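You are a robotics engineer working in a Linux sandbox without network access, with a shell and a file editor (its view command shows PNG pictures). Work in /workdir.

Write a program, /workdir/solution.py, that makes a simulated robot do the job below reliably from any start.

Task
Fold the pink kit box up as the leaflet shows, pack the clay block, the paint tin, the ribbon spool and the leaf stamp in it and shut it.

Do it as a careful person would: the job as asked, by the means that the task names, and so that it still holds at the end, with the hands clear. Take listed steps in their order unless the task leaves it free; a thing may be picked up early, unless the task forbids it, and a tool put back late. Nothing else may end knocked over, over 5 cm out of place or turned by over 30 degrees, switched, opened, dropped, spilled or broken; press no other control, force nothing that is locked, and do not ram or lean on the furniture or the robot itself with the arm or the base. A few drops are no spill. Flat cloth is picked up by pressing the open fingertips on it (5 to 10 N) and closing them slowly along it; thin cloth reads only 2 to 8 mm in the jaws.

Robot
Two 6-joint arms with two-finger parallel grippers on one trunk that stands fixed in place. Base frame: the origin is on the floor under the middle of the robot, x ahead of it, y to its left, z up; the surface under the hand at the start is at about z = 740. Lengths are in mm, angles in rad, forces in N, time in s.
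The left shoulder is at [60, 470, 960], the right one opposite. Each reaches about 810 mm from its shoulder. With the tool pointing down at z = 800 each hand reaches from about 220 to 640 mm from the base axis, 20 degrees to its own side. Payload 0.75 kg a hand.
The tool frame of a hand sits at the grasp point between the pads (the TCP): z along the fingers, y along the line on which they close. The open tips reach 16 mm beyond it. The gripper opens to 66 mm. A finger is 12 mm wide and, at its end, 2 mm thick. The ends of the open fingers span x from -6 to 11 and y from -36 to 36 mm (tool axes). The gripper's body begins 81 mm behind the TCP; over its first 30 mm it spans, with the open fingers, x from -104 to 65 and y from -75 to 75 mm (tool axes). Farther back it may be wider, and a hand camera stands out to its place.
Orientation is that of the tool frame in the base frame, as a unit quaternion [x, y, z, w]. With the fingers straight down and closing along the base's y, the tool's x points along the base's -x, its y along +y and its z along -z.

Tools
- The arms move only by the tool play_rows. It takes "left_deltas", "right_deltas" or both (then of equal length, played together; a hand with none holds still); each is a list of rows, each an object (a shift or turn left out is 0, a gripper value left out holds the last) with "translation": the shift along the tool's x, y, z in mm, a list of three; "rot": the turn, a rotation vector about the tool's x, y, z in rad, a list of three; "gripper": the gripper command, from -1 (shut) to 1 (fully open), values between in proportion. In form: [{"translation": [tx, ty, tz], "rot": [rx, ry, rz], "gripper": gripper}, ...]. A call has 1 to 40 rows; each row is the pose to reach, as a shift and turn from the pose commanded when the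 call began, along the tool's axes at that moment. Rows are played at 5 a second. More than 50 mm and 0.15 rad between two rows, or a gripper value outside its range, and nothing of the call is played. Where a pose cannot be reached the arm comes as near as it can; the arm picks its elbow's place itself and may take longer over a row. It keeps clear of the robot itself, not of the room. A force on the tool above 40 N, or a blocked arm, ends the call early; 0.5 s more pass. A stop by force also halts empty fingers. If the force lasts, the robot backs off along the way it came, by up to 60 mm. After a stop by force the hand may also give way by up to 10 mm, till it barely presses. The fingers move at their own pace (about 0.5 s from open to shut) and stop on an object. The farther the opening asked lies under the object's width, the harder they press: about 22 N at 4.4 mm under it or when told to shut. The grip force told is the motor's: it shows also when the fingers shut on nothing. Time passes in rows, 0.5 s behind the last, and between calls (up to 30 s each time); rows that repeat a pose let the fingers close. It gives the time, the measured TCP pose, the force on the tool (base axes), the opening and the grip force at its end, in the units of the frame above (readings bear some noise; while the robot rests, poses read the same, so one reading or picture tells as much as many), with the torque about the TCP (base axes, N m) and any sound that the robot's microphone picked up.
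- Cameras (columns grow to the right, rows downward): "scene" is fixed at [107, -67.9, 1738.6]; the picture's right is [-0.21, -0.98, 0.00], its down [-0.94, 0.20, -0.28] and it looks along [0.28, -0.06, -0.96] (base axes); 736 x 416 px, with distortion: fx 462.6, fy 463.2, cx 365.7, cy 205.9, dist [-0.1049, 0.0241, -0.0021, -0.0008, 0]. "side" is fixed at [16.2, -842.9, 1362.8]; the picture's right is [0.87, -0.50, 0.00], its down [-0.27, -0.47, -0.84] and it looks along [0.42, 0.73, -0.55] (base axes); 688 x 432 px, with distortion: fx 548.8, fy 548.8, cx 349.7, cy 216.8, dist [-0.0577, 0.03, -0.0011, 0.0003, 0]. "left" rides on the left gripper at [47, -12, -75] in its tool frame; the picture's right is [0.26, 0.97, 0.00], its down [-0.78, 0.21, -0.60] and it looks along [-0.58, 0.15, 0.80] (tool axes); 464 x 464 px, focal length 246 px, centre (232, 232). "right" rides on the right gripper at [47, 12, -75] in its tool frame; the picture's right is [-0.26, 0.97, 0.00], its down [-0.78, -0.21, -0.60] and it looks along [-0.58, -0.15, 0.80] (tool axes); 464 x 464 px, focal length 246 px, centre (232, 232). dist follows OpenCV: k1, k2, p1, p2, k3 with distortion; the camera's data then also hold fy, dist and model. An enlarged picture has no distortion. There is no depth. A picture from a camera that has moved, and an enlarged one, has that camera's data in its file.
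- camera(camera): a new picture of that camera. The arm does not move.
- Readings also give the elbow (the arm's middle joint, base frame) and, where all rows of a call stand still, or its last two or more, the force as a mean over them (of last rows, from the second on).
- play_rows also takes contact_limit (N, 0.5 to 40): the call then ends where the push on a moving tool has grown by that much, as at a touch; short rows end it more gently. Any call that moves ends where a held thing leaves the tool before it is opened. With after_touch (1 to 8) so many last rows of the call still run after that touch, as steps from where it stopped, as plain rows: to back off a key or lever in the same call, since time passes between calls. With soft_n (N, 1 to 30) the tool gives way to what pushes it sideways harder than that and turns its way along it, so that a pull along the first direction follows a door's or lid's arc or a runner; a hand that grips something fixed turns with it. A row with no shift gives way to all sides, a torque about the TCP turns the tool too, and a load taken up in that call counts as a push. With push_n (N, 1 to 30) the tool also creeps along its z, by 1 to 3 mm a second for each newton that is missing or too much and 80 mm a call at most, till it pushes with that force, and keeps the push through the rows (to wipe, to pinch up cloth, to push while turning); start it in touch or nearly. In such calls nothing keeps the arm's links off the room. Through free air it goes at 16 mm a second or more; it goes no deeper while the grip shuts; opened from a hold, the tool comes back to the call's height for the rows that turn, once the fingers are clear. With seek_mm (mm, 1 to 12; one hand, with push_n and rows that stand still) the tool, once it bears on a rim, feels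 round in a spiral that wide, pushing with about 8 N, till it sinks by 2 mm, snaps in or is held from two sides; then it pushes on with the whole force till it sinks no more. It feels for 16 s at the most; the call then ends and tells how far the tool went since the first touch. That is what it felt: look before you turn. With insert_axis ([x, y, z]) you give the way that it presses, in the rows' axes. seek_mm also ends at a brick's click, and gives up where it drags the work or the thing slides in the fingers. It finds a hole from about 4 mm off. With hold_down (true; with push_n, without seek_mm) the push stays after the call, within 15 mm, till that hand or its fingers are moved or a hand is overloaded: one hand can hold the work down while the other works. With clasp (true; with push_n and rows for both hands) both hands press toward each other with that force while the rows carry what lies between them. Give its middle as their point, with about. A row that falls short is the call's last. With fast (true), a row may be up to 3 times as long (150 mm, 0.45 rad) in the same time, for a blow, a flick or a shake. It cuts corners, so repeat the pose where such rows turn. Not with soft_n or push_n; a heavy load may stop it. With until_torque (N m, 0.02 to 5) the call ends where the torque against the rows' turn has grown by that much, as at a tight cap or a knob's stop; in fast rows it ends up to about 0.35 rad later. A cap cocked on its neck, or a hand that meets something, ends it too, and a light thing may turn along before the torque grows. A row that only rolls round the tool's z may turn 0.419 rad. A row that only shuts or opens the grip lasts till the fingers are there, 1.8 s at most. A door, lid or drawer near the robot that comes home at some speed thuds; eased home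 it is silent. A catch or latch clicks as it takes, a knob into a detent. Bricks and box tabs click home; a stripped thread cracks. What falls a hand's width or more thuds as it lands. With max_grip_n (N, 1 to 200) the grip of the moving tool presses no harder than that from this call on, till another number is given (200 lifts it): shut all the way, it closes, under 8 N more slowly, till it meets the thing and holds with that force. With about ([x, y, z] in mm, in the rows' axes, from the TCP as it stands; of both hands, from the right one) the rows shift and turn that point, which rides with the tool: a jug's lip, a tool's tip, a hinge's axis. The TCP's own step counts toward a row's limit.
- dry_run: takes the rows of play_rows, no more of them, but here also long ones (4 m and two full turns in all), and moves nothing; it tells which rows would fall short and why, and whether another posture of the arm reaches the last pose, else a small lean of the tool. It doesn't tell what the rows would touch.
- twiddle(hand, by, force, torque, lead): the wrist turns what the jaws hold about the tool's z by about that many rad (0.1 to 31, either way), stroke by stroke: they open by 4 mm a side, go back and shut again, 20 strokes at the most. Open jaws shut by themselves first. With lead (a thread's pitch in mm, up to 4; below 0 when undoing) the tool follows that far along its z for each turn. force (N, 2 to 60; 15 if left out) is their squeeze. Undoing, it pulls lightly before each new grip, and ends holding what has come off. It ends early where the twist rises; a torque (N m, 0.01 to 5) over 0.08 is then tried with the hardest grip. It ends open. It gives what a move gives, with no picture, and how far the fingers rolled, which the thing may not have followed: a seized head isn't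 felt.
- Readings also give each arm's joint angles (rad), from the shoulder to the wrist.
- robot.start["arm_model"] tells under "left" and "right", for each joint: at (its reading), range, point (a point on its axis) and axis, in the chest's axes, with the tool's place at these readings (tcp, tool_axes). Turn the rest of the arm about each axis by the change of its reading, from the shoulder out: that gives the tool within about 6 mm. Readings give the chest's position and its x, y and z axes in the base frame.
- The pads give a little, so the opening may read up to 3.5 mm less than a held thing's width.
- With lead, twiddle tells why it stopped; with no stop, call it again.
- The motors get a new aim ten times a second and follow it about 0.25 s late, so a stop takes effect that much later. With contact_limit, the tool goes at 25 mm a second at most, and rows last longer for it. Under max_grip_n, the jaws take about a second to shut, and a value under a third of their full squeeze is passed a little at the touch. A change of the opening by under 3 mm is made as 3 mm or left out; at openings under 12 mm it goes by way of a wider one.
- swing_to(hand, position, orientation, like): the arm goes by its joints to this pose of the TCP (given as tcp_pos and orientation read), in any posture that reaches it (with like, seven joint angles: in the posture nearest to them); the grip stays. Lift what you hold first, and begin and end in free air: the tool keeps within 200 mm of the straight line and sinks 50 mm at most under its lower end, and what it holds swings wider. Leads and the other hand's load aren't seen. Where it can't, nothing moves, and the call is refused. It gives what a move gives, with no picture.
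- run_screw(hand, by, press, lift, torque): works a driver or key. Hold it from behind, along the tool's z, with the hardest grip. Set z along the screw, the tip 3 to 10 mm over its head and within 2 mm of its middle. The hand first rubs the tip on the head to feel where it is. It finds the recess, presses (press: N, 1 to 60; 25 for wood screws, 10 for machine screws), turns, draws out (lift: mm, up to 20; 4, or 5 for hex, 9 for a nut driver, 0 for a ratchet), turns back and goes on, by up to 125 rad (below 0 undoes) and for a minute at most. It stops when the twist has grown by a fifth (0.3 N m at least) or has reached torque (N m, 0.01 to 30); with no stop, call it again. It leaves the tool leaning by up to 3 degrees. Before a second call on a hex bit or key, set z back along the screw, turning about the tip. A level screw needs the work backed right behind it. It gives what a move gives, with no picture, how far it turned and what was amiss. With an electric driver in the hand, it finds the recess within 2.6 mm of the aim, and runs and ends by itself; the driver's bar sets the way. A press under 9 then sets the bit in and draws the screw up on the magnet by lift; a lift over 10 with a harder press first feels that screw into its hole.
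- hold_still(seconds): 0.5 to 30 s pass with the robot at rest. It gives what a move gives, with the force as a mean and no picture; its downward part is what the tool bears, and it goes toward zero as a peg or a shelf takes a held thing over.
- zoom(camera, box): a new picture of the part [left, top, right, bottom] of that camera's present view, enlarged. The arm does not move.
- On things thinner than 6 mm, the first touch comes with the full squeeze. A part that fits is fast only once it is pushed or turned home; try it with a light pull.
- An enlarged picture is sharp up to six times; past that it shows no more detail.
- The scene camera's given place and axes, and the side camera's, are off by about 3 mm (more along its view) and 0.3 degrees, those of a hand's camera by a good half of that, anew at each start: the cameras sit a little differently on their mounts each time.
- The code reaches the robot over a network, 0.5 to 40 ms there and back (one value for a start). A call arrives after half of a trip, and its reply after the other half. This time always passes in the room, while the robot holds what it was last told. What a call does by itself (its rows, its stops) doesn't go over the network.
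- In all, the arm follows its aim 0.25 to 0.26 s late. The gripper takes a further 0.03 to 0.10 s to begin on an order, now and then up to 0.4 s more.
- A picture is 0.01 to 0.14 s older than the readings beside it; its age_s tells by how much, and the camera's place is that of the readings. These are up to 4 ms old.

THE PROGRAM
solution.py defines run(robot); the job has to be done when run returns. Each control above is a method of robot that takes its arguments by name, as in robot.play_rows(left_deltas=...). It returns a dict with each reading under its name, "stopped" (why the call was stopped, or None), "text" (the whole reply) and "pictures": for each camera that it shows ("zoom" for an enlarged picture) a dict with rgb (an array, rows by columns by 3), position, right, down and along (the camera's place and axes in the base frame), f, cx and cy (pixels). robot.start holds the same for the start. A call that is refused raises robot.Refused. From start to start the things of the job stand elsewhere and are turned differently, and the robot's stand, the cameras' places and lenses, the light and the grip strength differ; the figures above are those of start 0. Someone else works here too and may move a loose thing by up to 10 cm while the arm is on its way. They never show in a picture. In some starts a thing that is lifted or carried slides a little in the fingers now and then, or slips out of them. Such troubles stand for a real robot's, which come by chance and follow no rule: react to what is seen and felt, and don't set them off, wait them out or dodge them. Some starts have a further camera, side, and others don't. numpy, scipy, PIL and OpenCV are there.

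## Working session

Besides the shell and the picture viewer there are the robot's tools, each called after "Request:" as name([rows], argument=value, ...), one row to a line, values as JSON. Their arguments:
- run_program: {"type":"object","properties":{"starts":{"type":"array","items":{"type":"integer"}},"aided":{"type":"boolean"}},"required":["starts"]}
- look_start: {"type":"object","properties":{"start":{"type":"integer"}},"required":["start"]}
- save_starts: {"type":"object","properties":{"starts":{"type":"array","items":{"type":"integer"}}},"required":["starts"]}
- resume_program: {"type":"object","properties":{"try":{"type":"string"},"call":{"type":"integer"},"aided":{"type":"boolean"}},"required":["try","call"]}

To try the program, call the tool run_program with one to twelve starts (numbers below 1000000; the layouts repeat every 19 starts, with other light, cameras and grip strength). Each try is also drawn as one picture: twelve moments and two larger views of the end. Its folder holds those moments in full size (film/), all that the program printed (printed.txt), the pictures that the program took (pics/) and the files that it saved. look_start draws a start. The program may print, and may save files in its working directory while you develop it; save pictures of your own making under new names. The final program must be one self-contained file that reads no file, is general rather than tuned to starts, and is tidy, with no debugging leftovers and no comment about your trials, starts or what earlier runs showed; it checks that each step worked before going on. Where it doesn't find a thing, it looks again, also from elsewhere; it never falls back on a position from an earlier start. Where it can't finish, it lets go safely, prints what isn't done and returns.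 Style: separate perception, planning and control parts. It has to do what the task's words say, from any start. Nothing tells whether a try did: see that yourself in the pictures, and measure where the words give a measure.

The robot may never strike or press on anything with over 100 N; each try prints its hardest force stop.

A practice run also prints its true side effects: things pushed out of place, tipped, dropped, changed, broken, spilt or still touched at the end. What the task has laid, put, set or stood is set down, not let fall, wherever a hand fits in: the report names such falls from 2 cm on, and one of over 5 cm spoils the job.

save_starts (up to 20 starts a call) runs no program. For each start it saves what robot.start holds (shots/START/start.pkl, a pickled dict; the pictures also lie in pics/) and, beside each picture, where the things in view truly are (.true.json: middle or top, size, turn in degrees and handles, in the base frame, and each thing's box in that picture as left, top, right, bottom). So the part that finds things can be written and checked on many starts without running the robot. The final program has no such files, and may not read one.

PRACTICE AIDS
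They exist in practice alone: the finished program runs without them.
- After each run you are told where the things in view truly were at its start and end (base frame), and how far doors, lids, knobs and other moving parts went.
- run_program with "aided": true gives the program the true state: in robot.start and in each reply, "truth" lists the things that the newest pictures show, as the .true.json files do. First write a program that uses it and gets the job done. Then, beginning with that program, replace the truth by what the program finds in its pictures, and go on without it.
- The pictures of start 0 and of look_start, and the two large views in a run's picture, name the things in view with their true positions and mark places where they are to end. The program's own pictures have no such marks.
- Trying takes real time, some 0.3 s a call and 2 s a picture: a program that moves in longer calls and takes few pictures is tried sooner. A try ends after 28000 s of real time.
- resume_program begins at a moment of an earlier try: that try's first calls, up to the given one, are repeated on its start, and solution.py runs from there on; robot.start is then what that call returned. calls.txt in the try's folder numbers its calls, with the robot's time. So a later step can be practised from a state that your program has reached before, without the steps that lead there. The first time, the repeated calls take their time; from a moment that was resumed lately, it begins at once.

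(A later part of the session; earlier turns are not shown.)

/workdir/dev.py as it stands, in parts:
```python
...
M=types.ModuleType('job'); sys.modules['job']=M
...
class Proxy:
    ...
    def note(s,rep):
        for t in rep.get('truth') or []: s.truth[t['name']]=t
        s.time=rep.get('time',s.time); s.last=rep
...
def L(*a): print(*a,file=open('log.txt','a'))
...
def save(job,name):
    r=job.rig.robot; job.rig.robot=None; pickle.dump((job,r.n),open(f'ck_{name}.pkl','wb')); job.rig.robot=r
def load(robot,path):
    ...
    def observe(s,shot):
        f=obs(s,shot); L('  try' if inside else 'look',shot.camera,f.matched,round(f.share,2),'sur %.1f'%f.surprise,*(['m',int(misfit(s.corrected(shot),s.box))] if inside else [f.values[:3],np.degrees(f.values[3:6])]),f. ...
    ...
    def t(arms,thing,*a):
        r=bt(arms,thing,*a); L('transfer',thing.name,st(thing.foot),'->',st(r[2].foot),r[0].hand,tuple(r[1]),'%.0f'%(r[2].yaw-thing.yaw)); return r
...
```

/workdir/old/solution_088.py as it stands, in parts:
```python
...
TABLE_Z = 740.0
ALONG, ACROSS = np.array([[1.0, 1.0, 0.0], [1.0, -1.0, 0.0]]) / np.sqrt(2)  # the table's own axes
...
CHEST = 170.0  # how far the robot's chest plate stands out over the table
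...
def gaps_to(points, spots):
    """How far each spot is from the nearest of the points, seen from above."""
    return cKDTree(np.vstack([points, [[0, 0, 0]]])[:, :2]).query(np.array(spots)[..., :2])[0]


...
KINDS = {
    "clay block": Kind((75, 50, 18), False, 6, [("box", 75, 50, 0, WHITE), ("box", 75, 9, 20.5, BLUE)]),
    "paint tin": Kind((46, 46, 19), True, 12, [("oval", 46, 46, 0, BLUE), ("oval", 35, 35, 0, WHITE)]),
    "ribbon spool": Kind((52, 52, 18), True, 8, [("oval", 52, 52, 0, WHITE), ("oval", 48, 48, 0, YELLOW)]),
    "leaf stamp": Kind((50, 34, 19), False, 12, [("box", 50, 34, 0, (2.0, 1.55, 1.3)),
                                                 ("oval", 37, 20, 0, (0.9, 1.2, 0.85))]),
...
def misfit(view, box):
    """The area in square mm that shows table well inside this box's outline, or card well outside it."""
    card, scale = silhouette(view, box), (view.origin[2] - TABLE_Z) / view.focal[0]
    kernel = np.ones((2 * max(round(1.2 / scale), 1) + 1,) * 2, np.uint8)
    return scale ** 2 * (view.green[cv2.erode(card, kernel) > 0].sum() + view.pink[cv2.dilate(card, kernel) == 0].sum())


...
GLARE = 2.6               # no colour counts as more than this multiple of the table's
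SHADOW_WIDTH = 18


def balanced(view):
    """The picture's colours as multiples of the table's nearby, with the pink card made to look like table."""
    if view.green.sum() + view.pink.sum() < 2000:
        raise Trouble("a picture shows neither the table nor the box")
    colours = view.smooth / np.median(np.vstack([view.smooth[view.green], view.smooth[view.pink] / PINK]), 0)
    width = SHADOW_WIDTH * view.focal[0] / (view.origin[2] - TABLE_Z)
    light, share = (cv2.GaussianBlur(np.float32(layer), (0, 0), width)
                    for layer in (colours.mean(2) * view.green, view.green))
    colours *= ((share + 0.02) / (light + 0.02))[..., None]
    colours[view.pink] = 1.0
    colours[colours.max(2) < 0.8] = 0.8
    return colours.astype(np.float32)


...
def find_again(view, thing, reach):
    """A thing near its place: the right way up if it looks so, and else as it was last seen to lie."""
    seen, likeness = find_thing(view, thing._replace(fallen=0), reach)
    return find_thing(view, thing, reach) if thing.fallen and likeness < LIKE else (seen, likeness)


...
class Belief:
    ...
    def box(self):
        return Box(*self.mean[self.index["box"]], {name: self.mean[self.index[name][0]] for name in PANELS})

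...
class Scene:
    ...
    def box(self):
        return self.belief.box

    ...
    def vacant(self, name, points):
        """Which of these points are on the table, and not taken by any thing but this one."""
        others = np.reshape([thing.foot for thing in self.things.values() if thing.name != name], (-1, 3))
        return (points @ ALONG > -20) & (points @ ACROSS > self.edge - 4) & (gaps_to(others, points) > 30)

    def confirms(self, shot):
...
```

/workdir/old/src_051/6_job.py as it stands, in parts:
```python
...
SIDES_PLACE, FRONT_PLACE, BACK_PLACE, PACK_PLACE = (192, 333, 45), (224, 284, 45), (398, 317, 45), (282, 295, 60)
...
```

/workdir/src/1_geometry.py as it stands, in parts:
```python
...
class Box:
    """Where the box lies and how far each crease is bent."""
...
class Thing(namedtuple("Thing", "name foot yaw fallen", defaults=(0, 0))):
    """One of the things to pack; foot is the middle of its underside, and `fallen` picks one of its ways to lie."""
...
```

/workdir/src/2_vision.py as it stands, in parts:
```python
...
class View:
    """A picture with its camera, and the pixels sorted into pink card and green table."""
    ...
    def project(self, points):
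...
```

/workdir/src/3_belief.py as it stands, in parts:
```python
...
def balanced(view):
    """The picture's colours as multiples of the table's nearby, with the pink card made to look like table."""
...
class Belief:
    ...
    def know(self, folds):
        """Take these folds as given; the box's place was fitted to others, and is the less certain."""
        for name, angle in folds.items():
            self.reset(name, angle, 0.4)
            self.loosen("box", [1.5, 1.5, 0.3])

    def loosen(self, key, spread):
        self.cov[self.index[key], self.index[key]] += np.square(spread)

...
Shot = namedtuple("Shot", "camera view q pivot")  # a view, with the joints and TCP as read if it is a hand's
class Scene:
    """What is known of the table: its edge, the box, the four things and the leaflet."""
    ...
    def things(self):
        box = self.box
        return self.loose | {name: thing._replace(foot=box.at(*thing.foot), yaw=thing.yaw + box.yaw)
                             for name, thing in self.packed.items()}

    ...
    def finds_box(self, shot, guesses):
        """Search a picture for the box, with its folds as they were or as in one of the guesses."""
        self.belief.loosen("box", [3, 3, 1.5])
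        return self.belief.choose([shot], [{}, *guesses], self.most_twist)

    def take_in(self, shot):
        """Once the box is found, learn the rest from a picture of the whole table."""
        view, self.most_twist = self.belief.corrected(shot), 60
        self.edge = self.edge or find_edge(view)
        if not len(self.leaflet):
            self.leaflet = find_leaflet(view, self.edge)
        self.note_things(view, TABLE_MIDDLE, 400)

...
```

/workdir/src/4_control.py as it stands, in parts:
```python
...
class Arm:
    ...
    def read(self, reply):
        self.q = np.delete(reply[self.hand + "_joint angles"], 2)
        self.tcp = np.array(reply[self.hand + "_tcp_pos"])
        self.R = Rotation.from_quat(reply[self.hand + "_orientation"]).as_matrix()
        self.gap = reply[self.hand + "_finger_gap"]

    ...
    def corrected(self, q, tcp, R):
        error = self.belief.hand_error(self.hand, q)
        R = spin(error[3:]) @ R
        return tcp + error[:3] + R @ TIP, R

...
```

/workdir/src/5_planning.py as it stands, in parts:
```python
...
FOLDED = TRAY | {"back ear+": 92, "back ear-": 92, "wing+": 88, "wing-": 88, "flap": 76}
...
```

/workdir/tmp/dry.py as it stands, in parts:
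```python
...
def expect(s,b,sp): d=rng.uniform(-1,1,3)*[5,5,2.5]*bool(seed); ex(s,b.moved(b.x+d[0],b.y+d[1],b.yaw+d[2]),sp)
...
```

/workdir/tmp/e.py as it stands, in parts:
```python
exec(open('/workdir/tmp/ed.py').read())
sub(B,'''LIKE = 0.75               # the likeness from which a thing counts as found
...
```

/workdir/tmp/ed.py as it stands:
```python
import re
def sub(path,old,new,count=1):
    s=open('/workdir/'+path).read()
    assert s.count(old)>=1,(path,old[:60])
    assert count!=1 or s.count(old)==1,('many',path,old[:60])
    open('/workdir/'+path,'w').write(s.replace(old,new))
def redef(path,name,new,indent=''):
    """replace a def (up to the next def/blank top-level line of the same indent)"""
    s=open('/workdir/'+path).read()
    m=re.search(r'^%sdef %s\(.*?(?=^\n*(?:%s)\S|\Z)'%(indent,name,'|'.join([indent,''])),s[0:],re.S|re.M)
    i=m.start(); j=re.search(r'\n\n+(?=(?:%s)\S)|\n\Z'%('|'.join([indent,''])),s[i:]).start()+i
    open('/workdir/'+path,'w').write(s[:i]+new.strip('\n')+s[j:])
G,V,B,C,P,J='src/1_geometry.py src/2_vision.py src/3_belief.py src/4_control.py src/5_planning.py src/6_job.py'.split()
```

View /workdir/tmp/a.png

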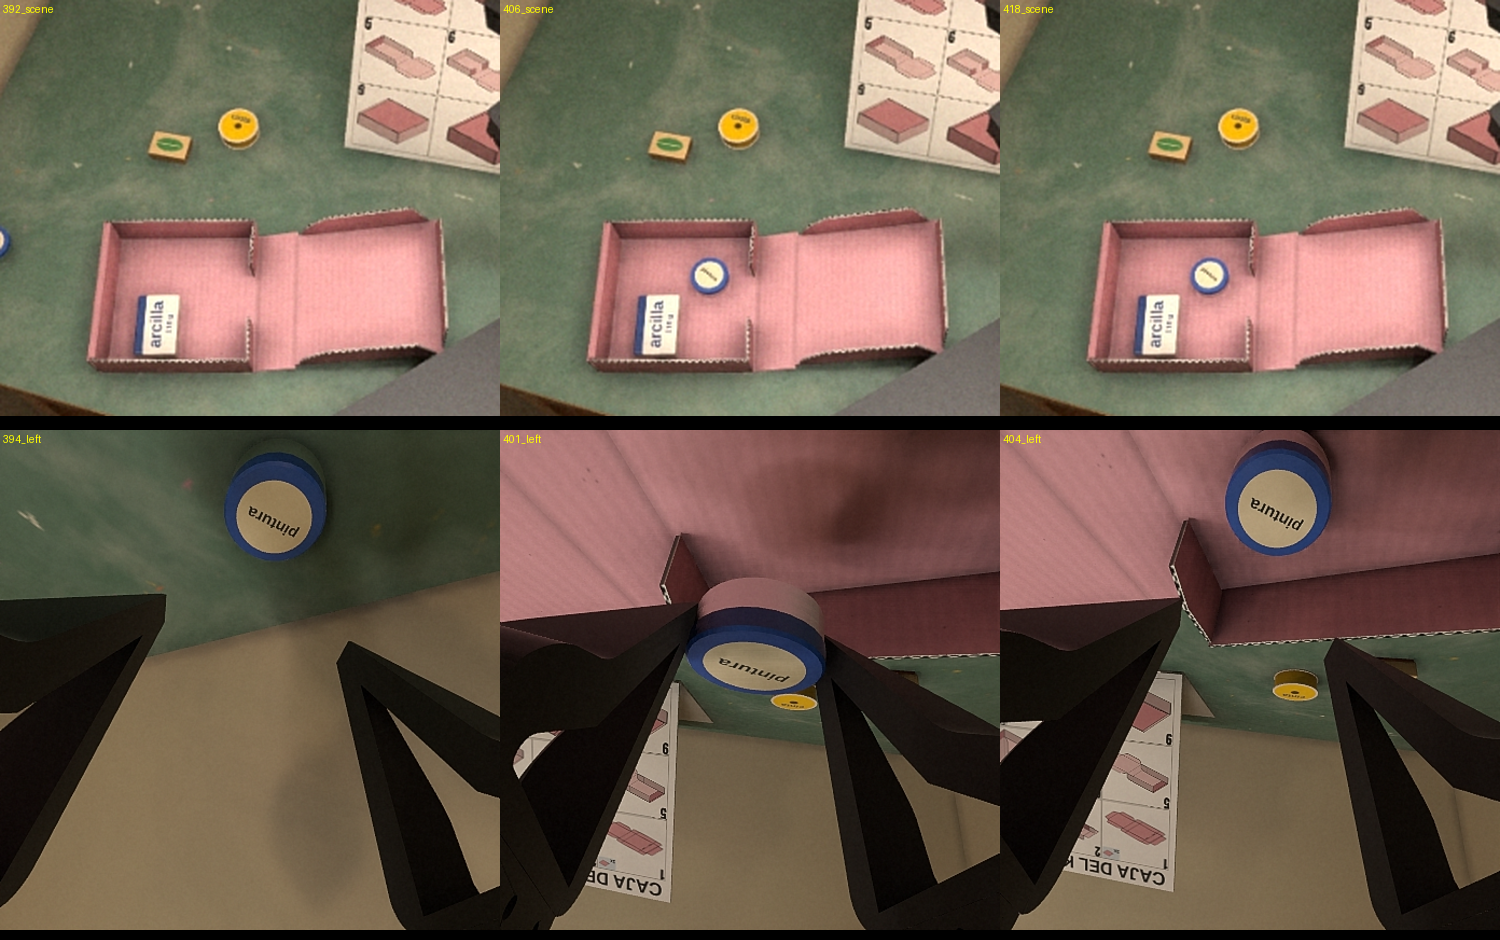

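```bash
cd /workdir && cat > tmp/t166.py <<'E'
import os,json; os.chdir('/tmp'); exec(open('/workdir/dev.py').read())
from PIL import Image
def pic(path):
    p=json.load(open(path+'.json')); p['rgb']=np.array(Image.open(path+'.png').convert('RGB')); return p
def shot(n,run='088_start166'):
    v=View(pic(f'/workdir/runs/{run}/pics/{n}')); return Shot('scene',v,None,v.origin)
open('log.txt','w')
S=Scene(); S.belief.know(FOLDED|{'back':14,'lid':-2}); S.belief.expect(Box(408,-8,60),2); S.most_twist=60
for k in ('back','lid'): S.belief.loosen(k,4)
s=shot('392_scene'); print(S.finds_box(s,[])); S.take_in(s)
print({n:(t.foot.round(),t.fallen) for n,t in S.things.items()},list(S.packed))
S.note(Thing('paint tin',np.array([415,-51,742.8])))
for n in ('406_scene','407_scene','408_scene'):
    L('---',n); s=shot(n); print(S.finds_box(s,[])); S.take_in(s)
    print({n:(t.foot.round(),t.fallen) for n,t in S.things.items()},list(S.packed))
E
python3 tmp/t166.py; grep -E "^thing|^---" /tmp/log.txt | tail -28
```

```text
True
{'paint tin': (array([592., 166., 740.]), 0), 'leaf stamp': (array([604., -88., 740.]), 0), 'ribbon spool': (array([ 585., -178.,  740.]), 0), 'clay block': (array([389.,  30., 743.]), 0)} ['clay block']
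True
{'leaf stamp': (array([604., -88., 740.]), 0), 'ribbon spool': (array([ 585., -178.,  740.]), 0), 'paint tin': (array([ 173., -201.,  740.]), 1), 'clay block': (array([388.,  30., 743.]), 0)} ['clay block']
True
{'leaf stamp': (array([604., -88., 740.]), 0), 'ribbon spool': (array([ 585., -178.,  740.]), 0), 'paint tin': (array([ 171., -204.,  740.]), 1), 'clay block': (array([388.,  30., 743.]), 0)} ['clay block']
True
{'leaf stamp': (array([604., -88., 740.]), 0), 'ribbon spool': (array([ 585., -178.,  740.]), 0), 'paint tin': (array([ 171., -204.,  740.]), 1), 'clay block': (array([388.,  30., 743.]), 0)} ['clay block']
thing clay block  400 [296.7 254.1] 330 0.95
thing paint tin  400 [536.4 301.5] 0 0.92
thing ribbon spool  400 [288.2 539.8] 0 0.82
thing leaf stamp  400 [365.3 489.6] 228 0.88
--- 406_scene
thing leaf stamp  9 [365.3 489.6] 228 0.88
thing ribbon spool  9 [288.2 539.8] 0 0.82
thing clay block  9 [296.  253.3] 330 0.94
thing paint tin  9 [256.7 328.7] 0 0.20
thing paint tin  400 [131.9 561.7] 0 0.57
thing paint tin F1 400 [-19.4 264.7] 0 0.76
--- 407_scene
thing leaf stamp  9 [365.3 489.6] 228 0.88
thing ribbon spool  9 [288.2 539.8] 0 0.82
thing paint tin  9 [-22.2 270.4] 0 0.28
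thing paint tin F1 9 [-22.9 265.4] 0 0.78
thing clay block  9 [295.9 253.2] 330 0.94
--- 408_scene
thing leaf stamp  9 [365.3 489.6] 228 0.88
thing ribbon spool  9 [288.2 539.8] 0 0.82
thing paint tin  9 [-22.2 270.4] 0 0.30
thing paint tin F1 9 [-22.9 265.4] 0 0.77
thing clay block  9 [295.9 253.3] 330 0.94
```

```bash
cd /workdir && cat >> tmp/t166.py <<'E'
v=S.belief.corrected(shot('406_scene')); b=balanced(v)
p=v.project(np.array([415,-51,762.])).astype(int); print(p,v.smooth[p[1]-5,p[0]],v.green[p[1]-8:p[1]+9,p[0]-8:p[0]+9].mean(),b[p[1]-5,p[0]],np.median(v.smooth[v.green],0))
m=np.zeros_like(v.rgb); m[v.green]=(0,200,0); m[v.pink]=(255,120,160)
o=np.hstack([x[70:380,150:520] for x in (v.rgb,m,np.uint8(np.clip(b*95,0,255)))]); Image.fromarray(o).resize((1554,434)).save('/workdir/tmp/a.png')
E
python3 tmp/t166.py | tail -1; ls tmp/*.py | tr '\n' ' '
```

```text
[275 234] [252.3 242.7 199.5] 0.29411764705882354 [1.2 1.  1.1] [105.2 115.1  91. ]
tmp/an1.py tmp/an2.py tmp/an3.py tmp/an4.py tmp/an5.py tmp/blind.py tmp/cam.py tmp/col.py tmp/dry.py tmp/e.py tmp/e1.py tmp/e2.py tmp/e3.py tmp/e4.py tmp/ed.py tmp/edges.py tmp/fake.py tmp/flat.py tmp/forces.py tmp/full.py tmp/he1.py tmp/he2.py tmp/it.py tmp/it2.py tmp/lay.py tmp/leaf.py tmp/mosaic.py tmp/o.py tmp/o2.py tmp/o3.py tmp/o4.py tmp/ov.py tmp/pl.py tmp/shst.py tmp/t1.py tmp/t133.py tmp/t144.py tmp/t166.py tmp/t2.py tmp/t3.py tmp/t4.py tmp/t5.py tmp/t6.py tmp/t_cap.py tmp/t_edge.py tmp/t_fall.py tmp/t_fall2.py tmp/t_far.py tmp/t_far2.py tmp/t_far3.py tmp/t_fit.py tmp/t_hull.py tmp/t_lift.py tmp/t_like.py tmp/t_like2.py tmp/t_like3.py tmp/t_margin.py tmp/t_pick.py tmp/t_reach.py tmp/t_rub.py tmp/t_shut.py tmp/t_slots.py tmp/t_stop.py tmp/t_table.py tmp/t_w2.py tmp/t_wall.py tmp/t_why.py tmp/tab.py tmp/w1.py tmp/wig.py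 tmp/zmiss.py 
```

View /workdir/tmp/a.png

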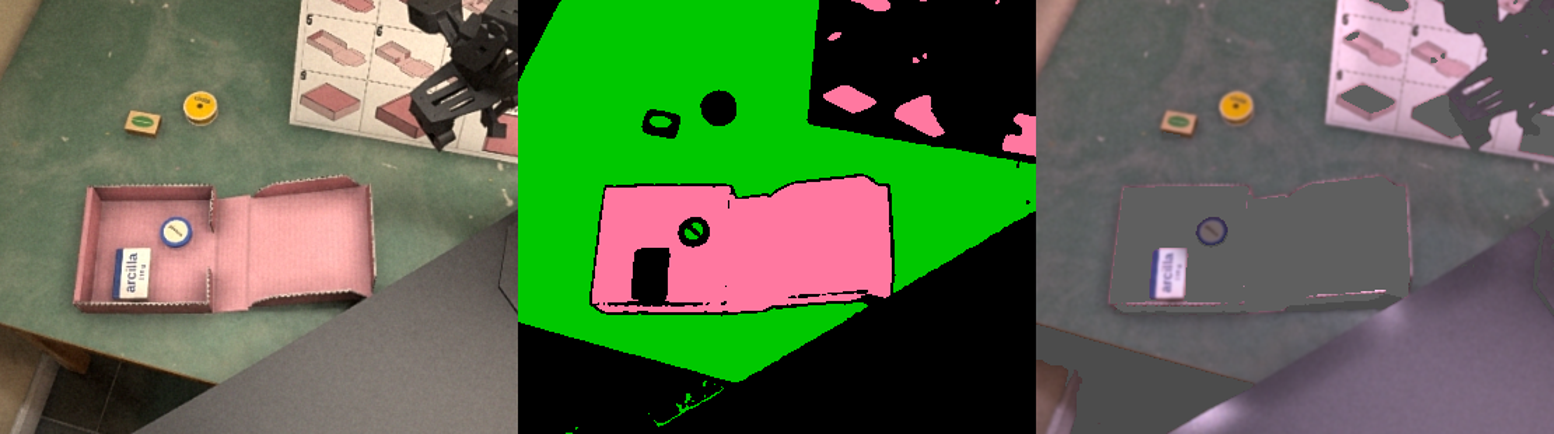

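```bash
cd /workdir && python3 - <<'E'
exec(open('/workdir/tmp/ed.py').read())
sub(B,'''SHADOW_WIDTH = 18
''','''SHADOW_WIDTH = 18
LABEL_AREA = 3000         # a patch of the table's hue that is smaller than this, in square mm, may be a thing's label
''')
sub(B,'''    width = SHADOW_WIDTH * view.focal[0] / (view.origin[2] - TABLE_Z)
    light, share = (cv2.GaussianBlur(np.float32(layer), (0, 0), width)
                    for layer in (colours.mean(2) * view.green, view.green))
''','''    scale, (patches, _) = (view.origin[2] - TABLE_Z) / view.focal[0], ndimage.label(view.green)
    table = view.green & (np.bincount(patches.ravel()) * scale ** 2 > LABEL_AREA)[patches]
    light, share = (cv2.GaussianBlur(np.float32(layer), (0, 0), SHADOW_WIDTH / scale)
                    for layer in (colours.mean(2) * table, table))
''')
sub(B,'''        """Which of these points are on the table, and not taken by any thing but this one."""
        others = np.reshape([thing.foot for thing in self.things.values() if thing.name != name], (-1, 3))
        return (points @ ALONG > -20) & (points @ ACROSS > self.edge - 4) & (gaps_to(others, points) > 30)
''','''        """Which of these points are on the open table, and not taken by any thing but this one."""
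        others = np.reshape([thing.foot for thing in self.things.values() if thing.name != name], (-1, 3))
        on_open_table = (points @ ALONG > -20) & (points @ ACROSS > self.edge - 4) & (points[..., 0] > CHEST + 30)
        return on_open_table & (gaps_to(others, points) > 30)
''')
E
python3 tmp/t166.py | tail -3; grep -E "^thing|^---" /tmp/log.txt | tail -5
cat > tmp/t_tray.py <<'E'
"""likeness of the things in the tray (scene picture before shutting) and on the table (first scene picture), old and new"""
import os,json,sys; wd='/tmp/d%d'%os.getpid(); os.makedirs(wd,exist_ok=True); os.chdir(wd); exec(open('/workdir/dev.py').read())
from PIL import Image
O={}; exec(open('/workdir/old/solution_088.py').read(),O); new=M.balanced
def pic(path):
    p=json.load(open(path[:-3]+'json')); p['rgb']=np.array(Image.open(path).convert('RGB')); return p
def shot(f): v=View(pic(f)); return Shot('scene',v,None,v.origin)
def scores(S,s):
    v=S.belief.corrected(s); out=[]
    for n in KINDS:
        if n not in S.things: out.append('   --    '); continue
        r=[]
        for b in (O['balanced'],new): M.balanced=b; r.append(M.find_again(v,S.things[n],9)[1])
        out.append('%s%.2f>%.2f'%('T' if n in S.packed else ' ',*r)+('F' if S.things[n].fallen else ''))
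    return ' '.join(out)
for run in sys.argv[1:]:
    fs=[f for f in sorted(glob.glob(run+'/pics/*_scene.png')) if '/000_' not in f]
    S=Scene(); s=shot(fs[0]); S.finds_box(s,[]); S.take_in(s); line=os.path.basename(run)+' '+scores(S,s); edge=S.edge
    for f in fs[:-6:-1]:
        S=Scene(); S.edge=edge; S.belief.know(FOLDED|{'back':14,'lid':-2}); S.belief.expect(PACK_PLACE.box(edge),6); S.most_twist=12
        for k in ('back','lid'): S.belief.loosen(k,3)
        s=shot(f)
        if S.finds_box(s,[]) and misfit(S.belief.corrected(s),S.box)<9000 and S.belief.observe(s).close: S.take_in(s); line+=' | '+scores(S,s); break
    print(line,flush=True)
E
ls -d /workdir/runs/08[0348]_start* | OMP_NUM_THREADS=1 OPENBLAS_NUM_THREADS=1 PAR=1 timeout 560 xargs -P2 -n6 python3 tmp/t_tray.py | sort > tmp/tray.txt; cat tmp/tray.txt
```

```text
True
{'leaf stamp': (array([604., -88., 740.]), 0), 'ribbon spool': (array([ 585., -178.,  740.]), 0), 'clay block': (array([389.,  29., 743.]), 0), 'paint tin': (array([413., -51., 743.]), 0)} ['clay block', 'paint tin']
[275 234] [252.3 242.7 199.5] 0.29411764705882354 [2.5 2.2 2.3] [105.2 115.1  91. ]
--- 408_scene
thing leaf stamp  9 [365.3 489.6] 228 0.88
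thing ribbon spool  9 [288.2 539.8] 0 0.82
thing clay block  9 [295.9 254.7] 330 0.95
thing paint tin  9 [256. 328.] 0 0.93
080_start120  0.95>0.95  0.92>0.92  0.82>0.82  0.89>0.88
080_start121  0.94>0.94  0.93>0.93  0.82>0.82  0.89>0.88
080_start122  0.95>0.95  0.91>0.91  0.80>0.80  0.86>0.86
080_start123  0.94>0.94  0.92>0.92  0.83>0.83  0.89>0.89
080_start124  0.95>0.95  0.92>0.92  0.83>0.82  0.87>0.87
080_start125  0.94>0.94  0.92>0.92  0.82>0.82  0.88>0.87
080_start126  0.95>0.95  0.91>0.91  0.82>0.82  0.87>0.86
080_start127  0.95>0.95  0.93>0.93  0.82>0.82  0.90>0.90
080_start128  0.93>0.93  0.92>0.92  0.81>0.81  0.89>0.89 | T0.89>0.87 T0.90>0.93 T0.81>0.81 T0.72>0.80
080_start129  0.95>0.95  0.93>0.93  0.83>0.83  0.90>0.89
080_start131  0.94>0.94  0.93>0.93  0.82>0.82  0.89>0.89
080_start132  0.93>0.93  0.92>0.92  0.81>0.81  0.88>0.87
083_start133  0.95>0.95  0.92>0.92  0.81>0.81  0.87>0.87
083_start134  0.94>0.94  0.92>0.92  0.81>0.81  0.88>0.87 | T0.90>0.90 T0.91>0.91 T0.83>0.83F  0.88>0.87
083_start135  0.95>0.95  0.92>0.92  0.83>0.83  0.87>0.87
083_start136  0.95>0.95  0.92>0.92  0.83>0.83  0.90>0.90 | T0.92>0.92 T0.91>0.91 T0.90>0.90F  0.89>0.88
083_start137  0.94>0.94  0.93>0.93  0.82>0.82  0.89>0.88
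083_start138  0.93>0.93  0.92>0.92  0.97>0.97F  0.90>0.89
083_start139  0.95>0.95  0.93>0.93  0.81>0.81  0.92>0.92
083_start140  0.94>0.94  0.93>0.93  0.81>0.81  0.90>0.90
083_start141  0.96>0.96  0.92>0.92  0.81>0.81  0.88>0.87
083_start143  0.94>0.94  0.92>0.92  0.82>0.82  0.90>0.89
083_start144  0.95>0.95  0.93>0.93  0.83>0.83  0.89>0.89
084_start133  0.94>0.94  0.92>0.92  0.81>0.81  0.87>0.87
084_start144  0.95>0.95  0.93>0.93  0.83>0.83  0.89>0.89
084_start145  0.94>0.94  0.92>0.92  0.82>0.82  0.88>0.88
084_start146  0.93>0.93  0.90>0.92  0.82>0.82  0.91>0.91 | T0.93>0.93 T0.37>0.92  0.82>0.82  0.90>0.90
084_start147  0.93>0.93  0.91>0.91  0.82>0.82  0.89>0.89 | T0.92>0.92 T0.93>0.93 T0.81>0.81  0.89>0.89
084_start148  0.94>0.94  0.93>0.93  0.82>0.82  0.89>0.89
084_start149  0.95>0.95  0.92>0.92  0.82>0.82  0.88>0.87
084_start150  0.94>0.94  0.93>0.93  0.82>0.82  0.88>0.88
084_start151  0.92>0.92  0.92>0.92  0.81>0.81  0.88>0.88
084_start152  0.94>0.94  0.92>0.92  0.83>0.83  0.90>0.90
084_start153  0.95>0.95  0.92>0.92  0.82>0.82  0.87>0.87
084_start154  0.94>0.94  0.92>0.92  0.83>0.83  0.88>0.88 | T0.87>0.87 T0.92>0.92 T0.76>0.76  0.88>0.88
088_start155  0.91>0.91  0.92>0.92  0.80>0.80  0.88>0.88
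088_start156  0.94>0.94  0.92>0.92  0.81>0.81  0.87>0.86 | T0.88>0.88 T0.91>0.91 T0.76>0.76  0.86>0.86
088_start157  0.93>0.93  0.90>0.90  0.77>0.77  0.83>0.83 | T0.82>0.83 T0.47>0.86    --     T0.61>0.78
088_start158  0.94>0.94  0.92>0.92  0.84>0.84  0.88>0.88 | T0.84>0.85 T0.94>0.93 T0.81>0.81 T0.80>0.83
088_start159  0.94>0.94  0.93>0.93  0.81>0.81  0.88>0.88
088_start160  0.95>0.95  0.92>0.92  0.81>0.81  0.88>0.88
088_start161  0.94>0.94  0.92>0.92  0.83>0.83  0.88>0.88
088_start162  0.94>0.94  0.92>0.92  0.82>0.82  0.87>0.87 | T0.85>0.85    --     T0.81>0.81    --    
088_start163  0.94>0.94  0.91>0.91  0.82>0.82  0.89>0.88
088_start164  0.95>0.95  0.91>0.91  0.82>0.82  0.88>0.87
088_start165  0.94>0.94  0.92>0.92  0.82>0.82  0.89>0.89
088_start166  0.94>0.94  0.92>0.92  0.82>0.82  0.87>0.87
```

```bash
cd /workdir && python3 - <<'E'
import glob
from PIL import Image, ImageDraw
o=Image.new('RGB',(1560,900))
k=0
for run,sel in (('088_start162',slice(-6,-1)),('088_start157',slice(-3,-2)),('083_start136',slice(-3,-2))):
    for f in sorted(glob.glob(f'runs/{run}/pics/*_scene.png'))[sel]:
        im=Image.open(f).convert('RGB').crop((170,100,400,310)).resize((390,356),Image.LANCZOS); ImageDraw.Draw(im).text((3,3),run[4:]+' '+f[-13:-4],fill='yellow'); o.paste(im,(390*(k%4),356*(k//4))); k+=1
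o.crop((0,0,1560,712)).save('tmp/a.png')
E
ls runs/088_start162/pics/*.png | sed 's/.*\///; s/.png//' | tail -36 | tr '\n' ' '
```

```text
382_right 389_left 390_right 393_scene 395_left 401_left 404_left 406_scene 408_left 414_left 417_left 419_scene 421_right 427_right 430_right 432_scene 434_right 440_right 441_scene 445_right 447_scene 449_left 453_scene 455_right 460_right 462_scene 464_right 470_right 471_scene 474_right 476_scene 479_right 480_left 500_left 501_right 504_scene 
```

View /workdir/tmp/a.png

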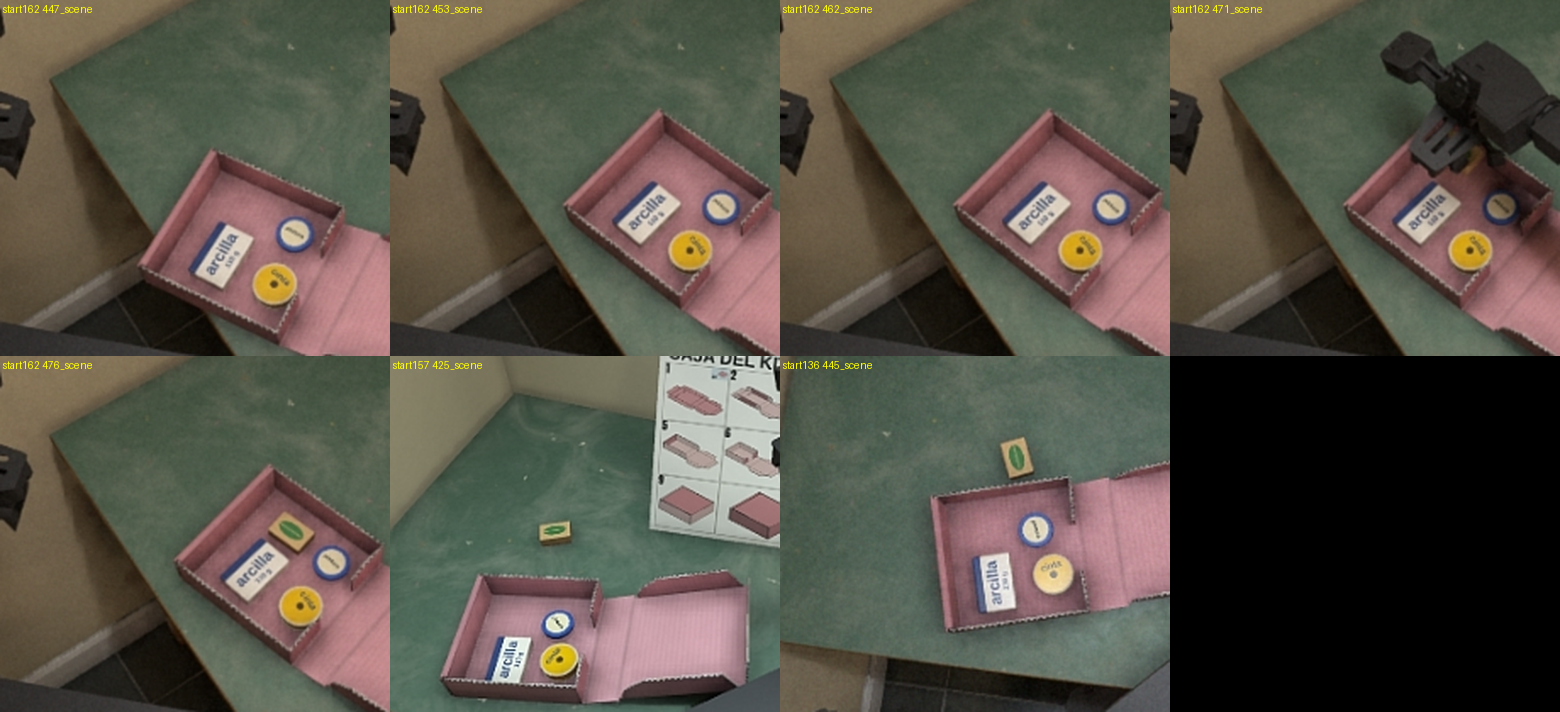

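```bash
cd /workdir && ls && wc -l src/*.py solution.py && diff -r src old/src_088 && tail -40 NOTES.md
```

```text
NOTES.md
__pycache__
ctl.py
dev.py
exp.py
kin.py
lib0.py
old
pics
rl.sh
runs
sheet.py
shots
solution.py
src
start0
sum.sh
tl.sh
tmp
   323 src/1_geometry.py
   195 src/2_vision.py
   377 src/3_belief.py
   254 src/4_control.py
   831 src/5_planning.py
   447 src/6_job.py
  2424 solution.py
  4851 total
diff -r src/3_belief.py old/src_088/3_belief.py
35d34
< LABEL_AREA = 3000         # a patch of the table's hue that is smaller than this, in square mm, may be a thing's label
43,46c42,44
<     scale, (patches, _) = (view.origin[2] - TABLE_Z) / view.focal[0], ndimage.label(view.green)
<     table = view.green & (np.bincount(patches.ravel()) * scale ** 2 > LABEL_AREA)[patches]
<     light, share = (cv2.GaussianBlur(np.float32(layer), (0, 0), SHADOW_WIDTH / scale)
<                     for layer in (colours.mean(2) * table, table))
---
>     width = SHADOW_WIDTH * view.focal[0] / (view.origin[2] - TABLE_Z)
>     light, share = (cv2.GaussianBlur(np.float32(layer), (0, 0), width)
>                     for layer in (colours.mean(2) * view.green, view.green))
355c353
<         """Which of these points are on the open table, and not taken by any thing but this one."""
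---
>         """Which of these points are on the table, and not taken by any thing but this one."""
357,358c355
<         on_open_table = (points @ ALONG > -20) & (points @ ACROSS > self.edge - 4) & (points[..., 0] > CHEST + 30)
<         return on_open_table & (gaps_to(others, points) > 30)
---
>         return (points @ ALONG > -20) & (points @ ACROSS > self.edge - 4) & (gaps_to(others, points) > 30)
```

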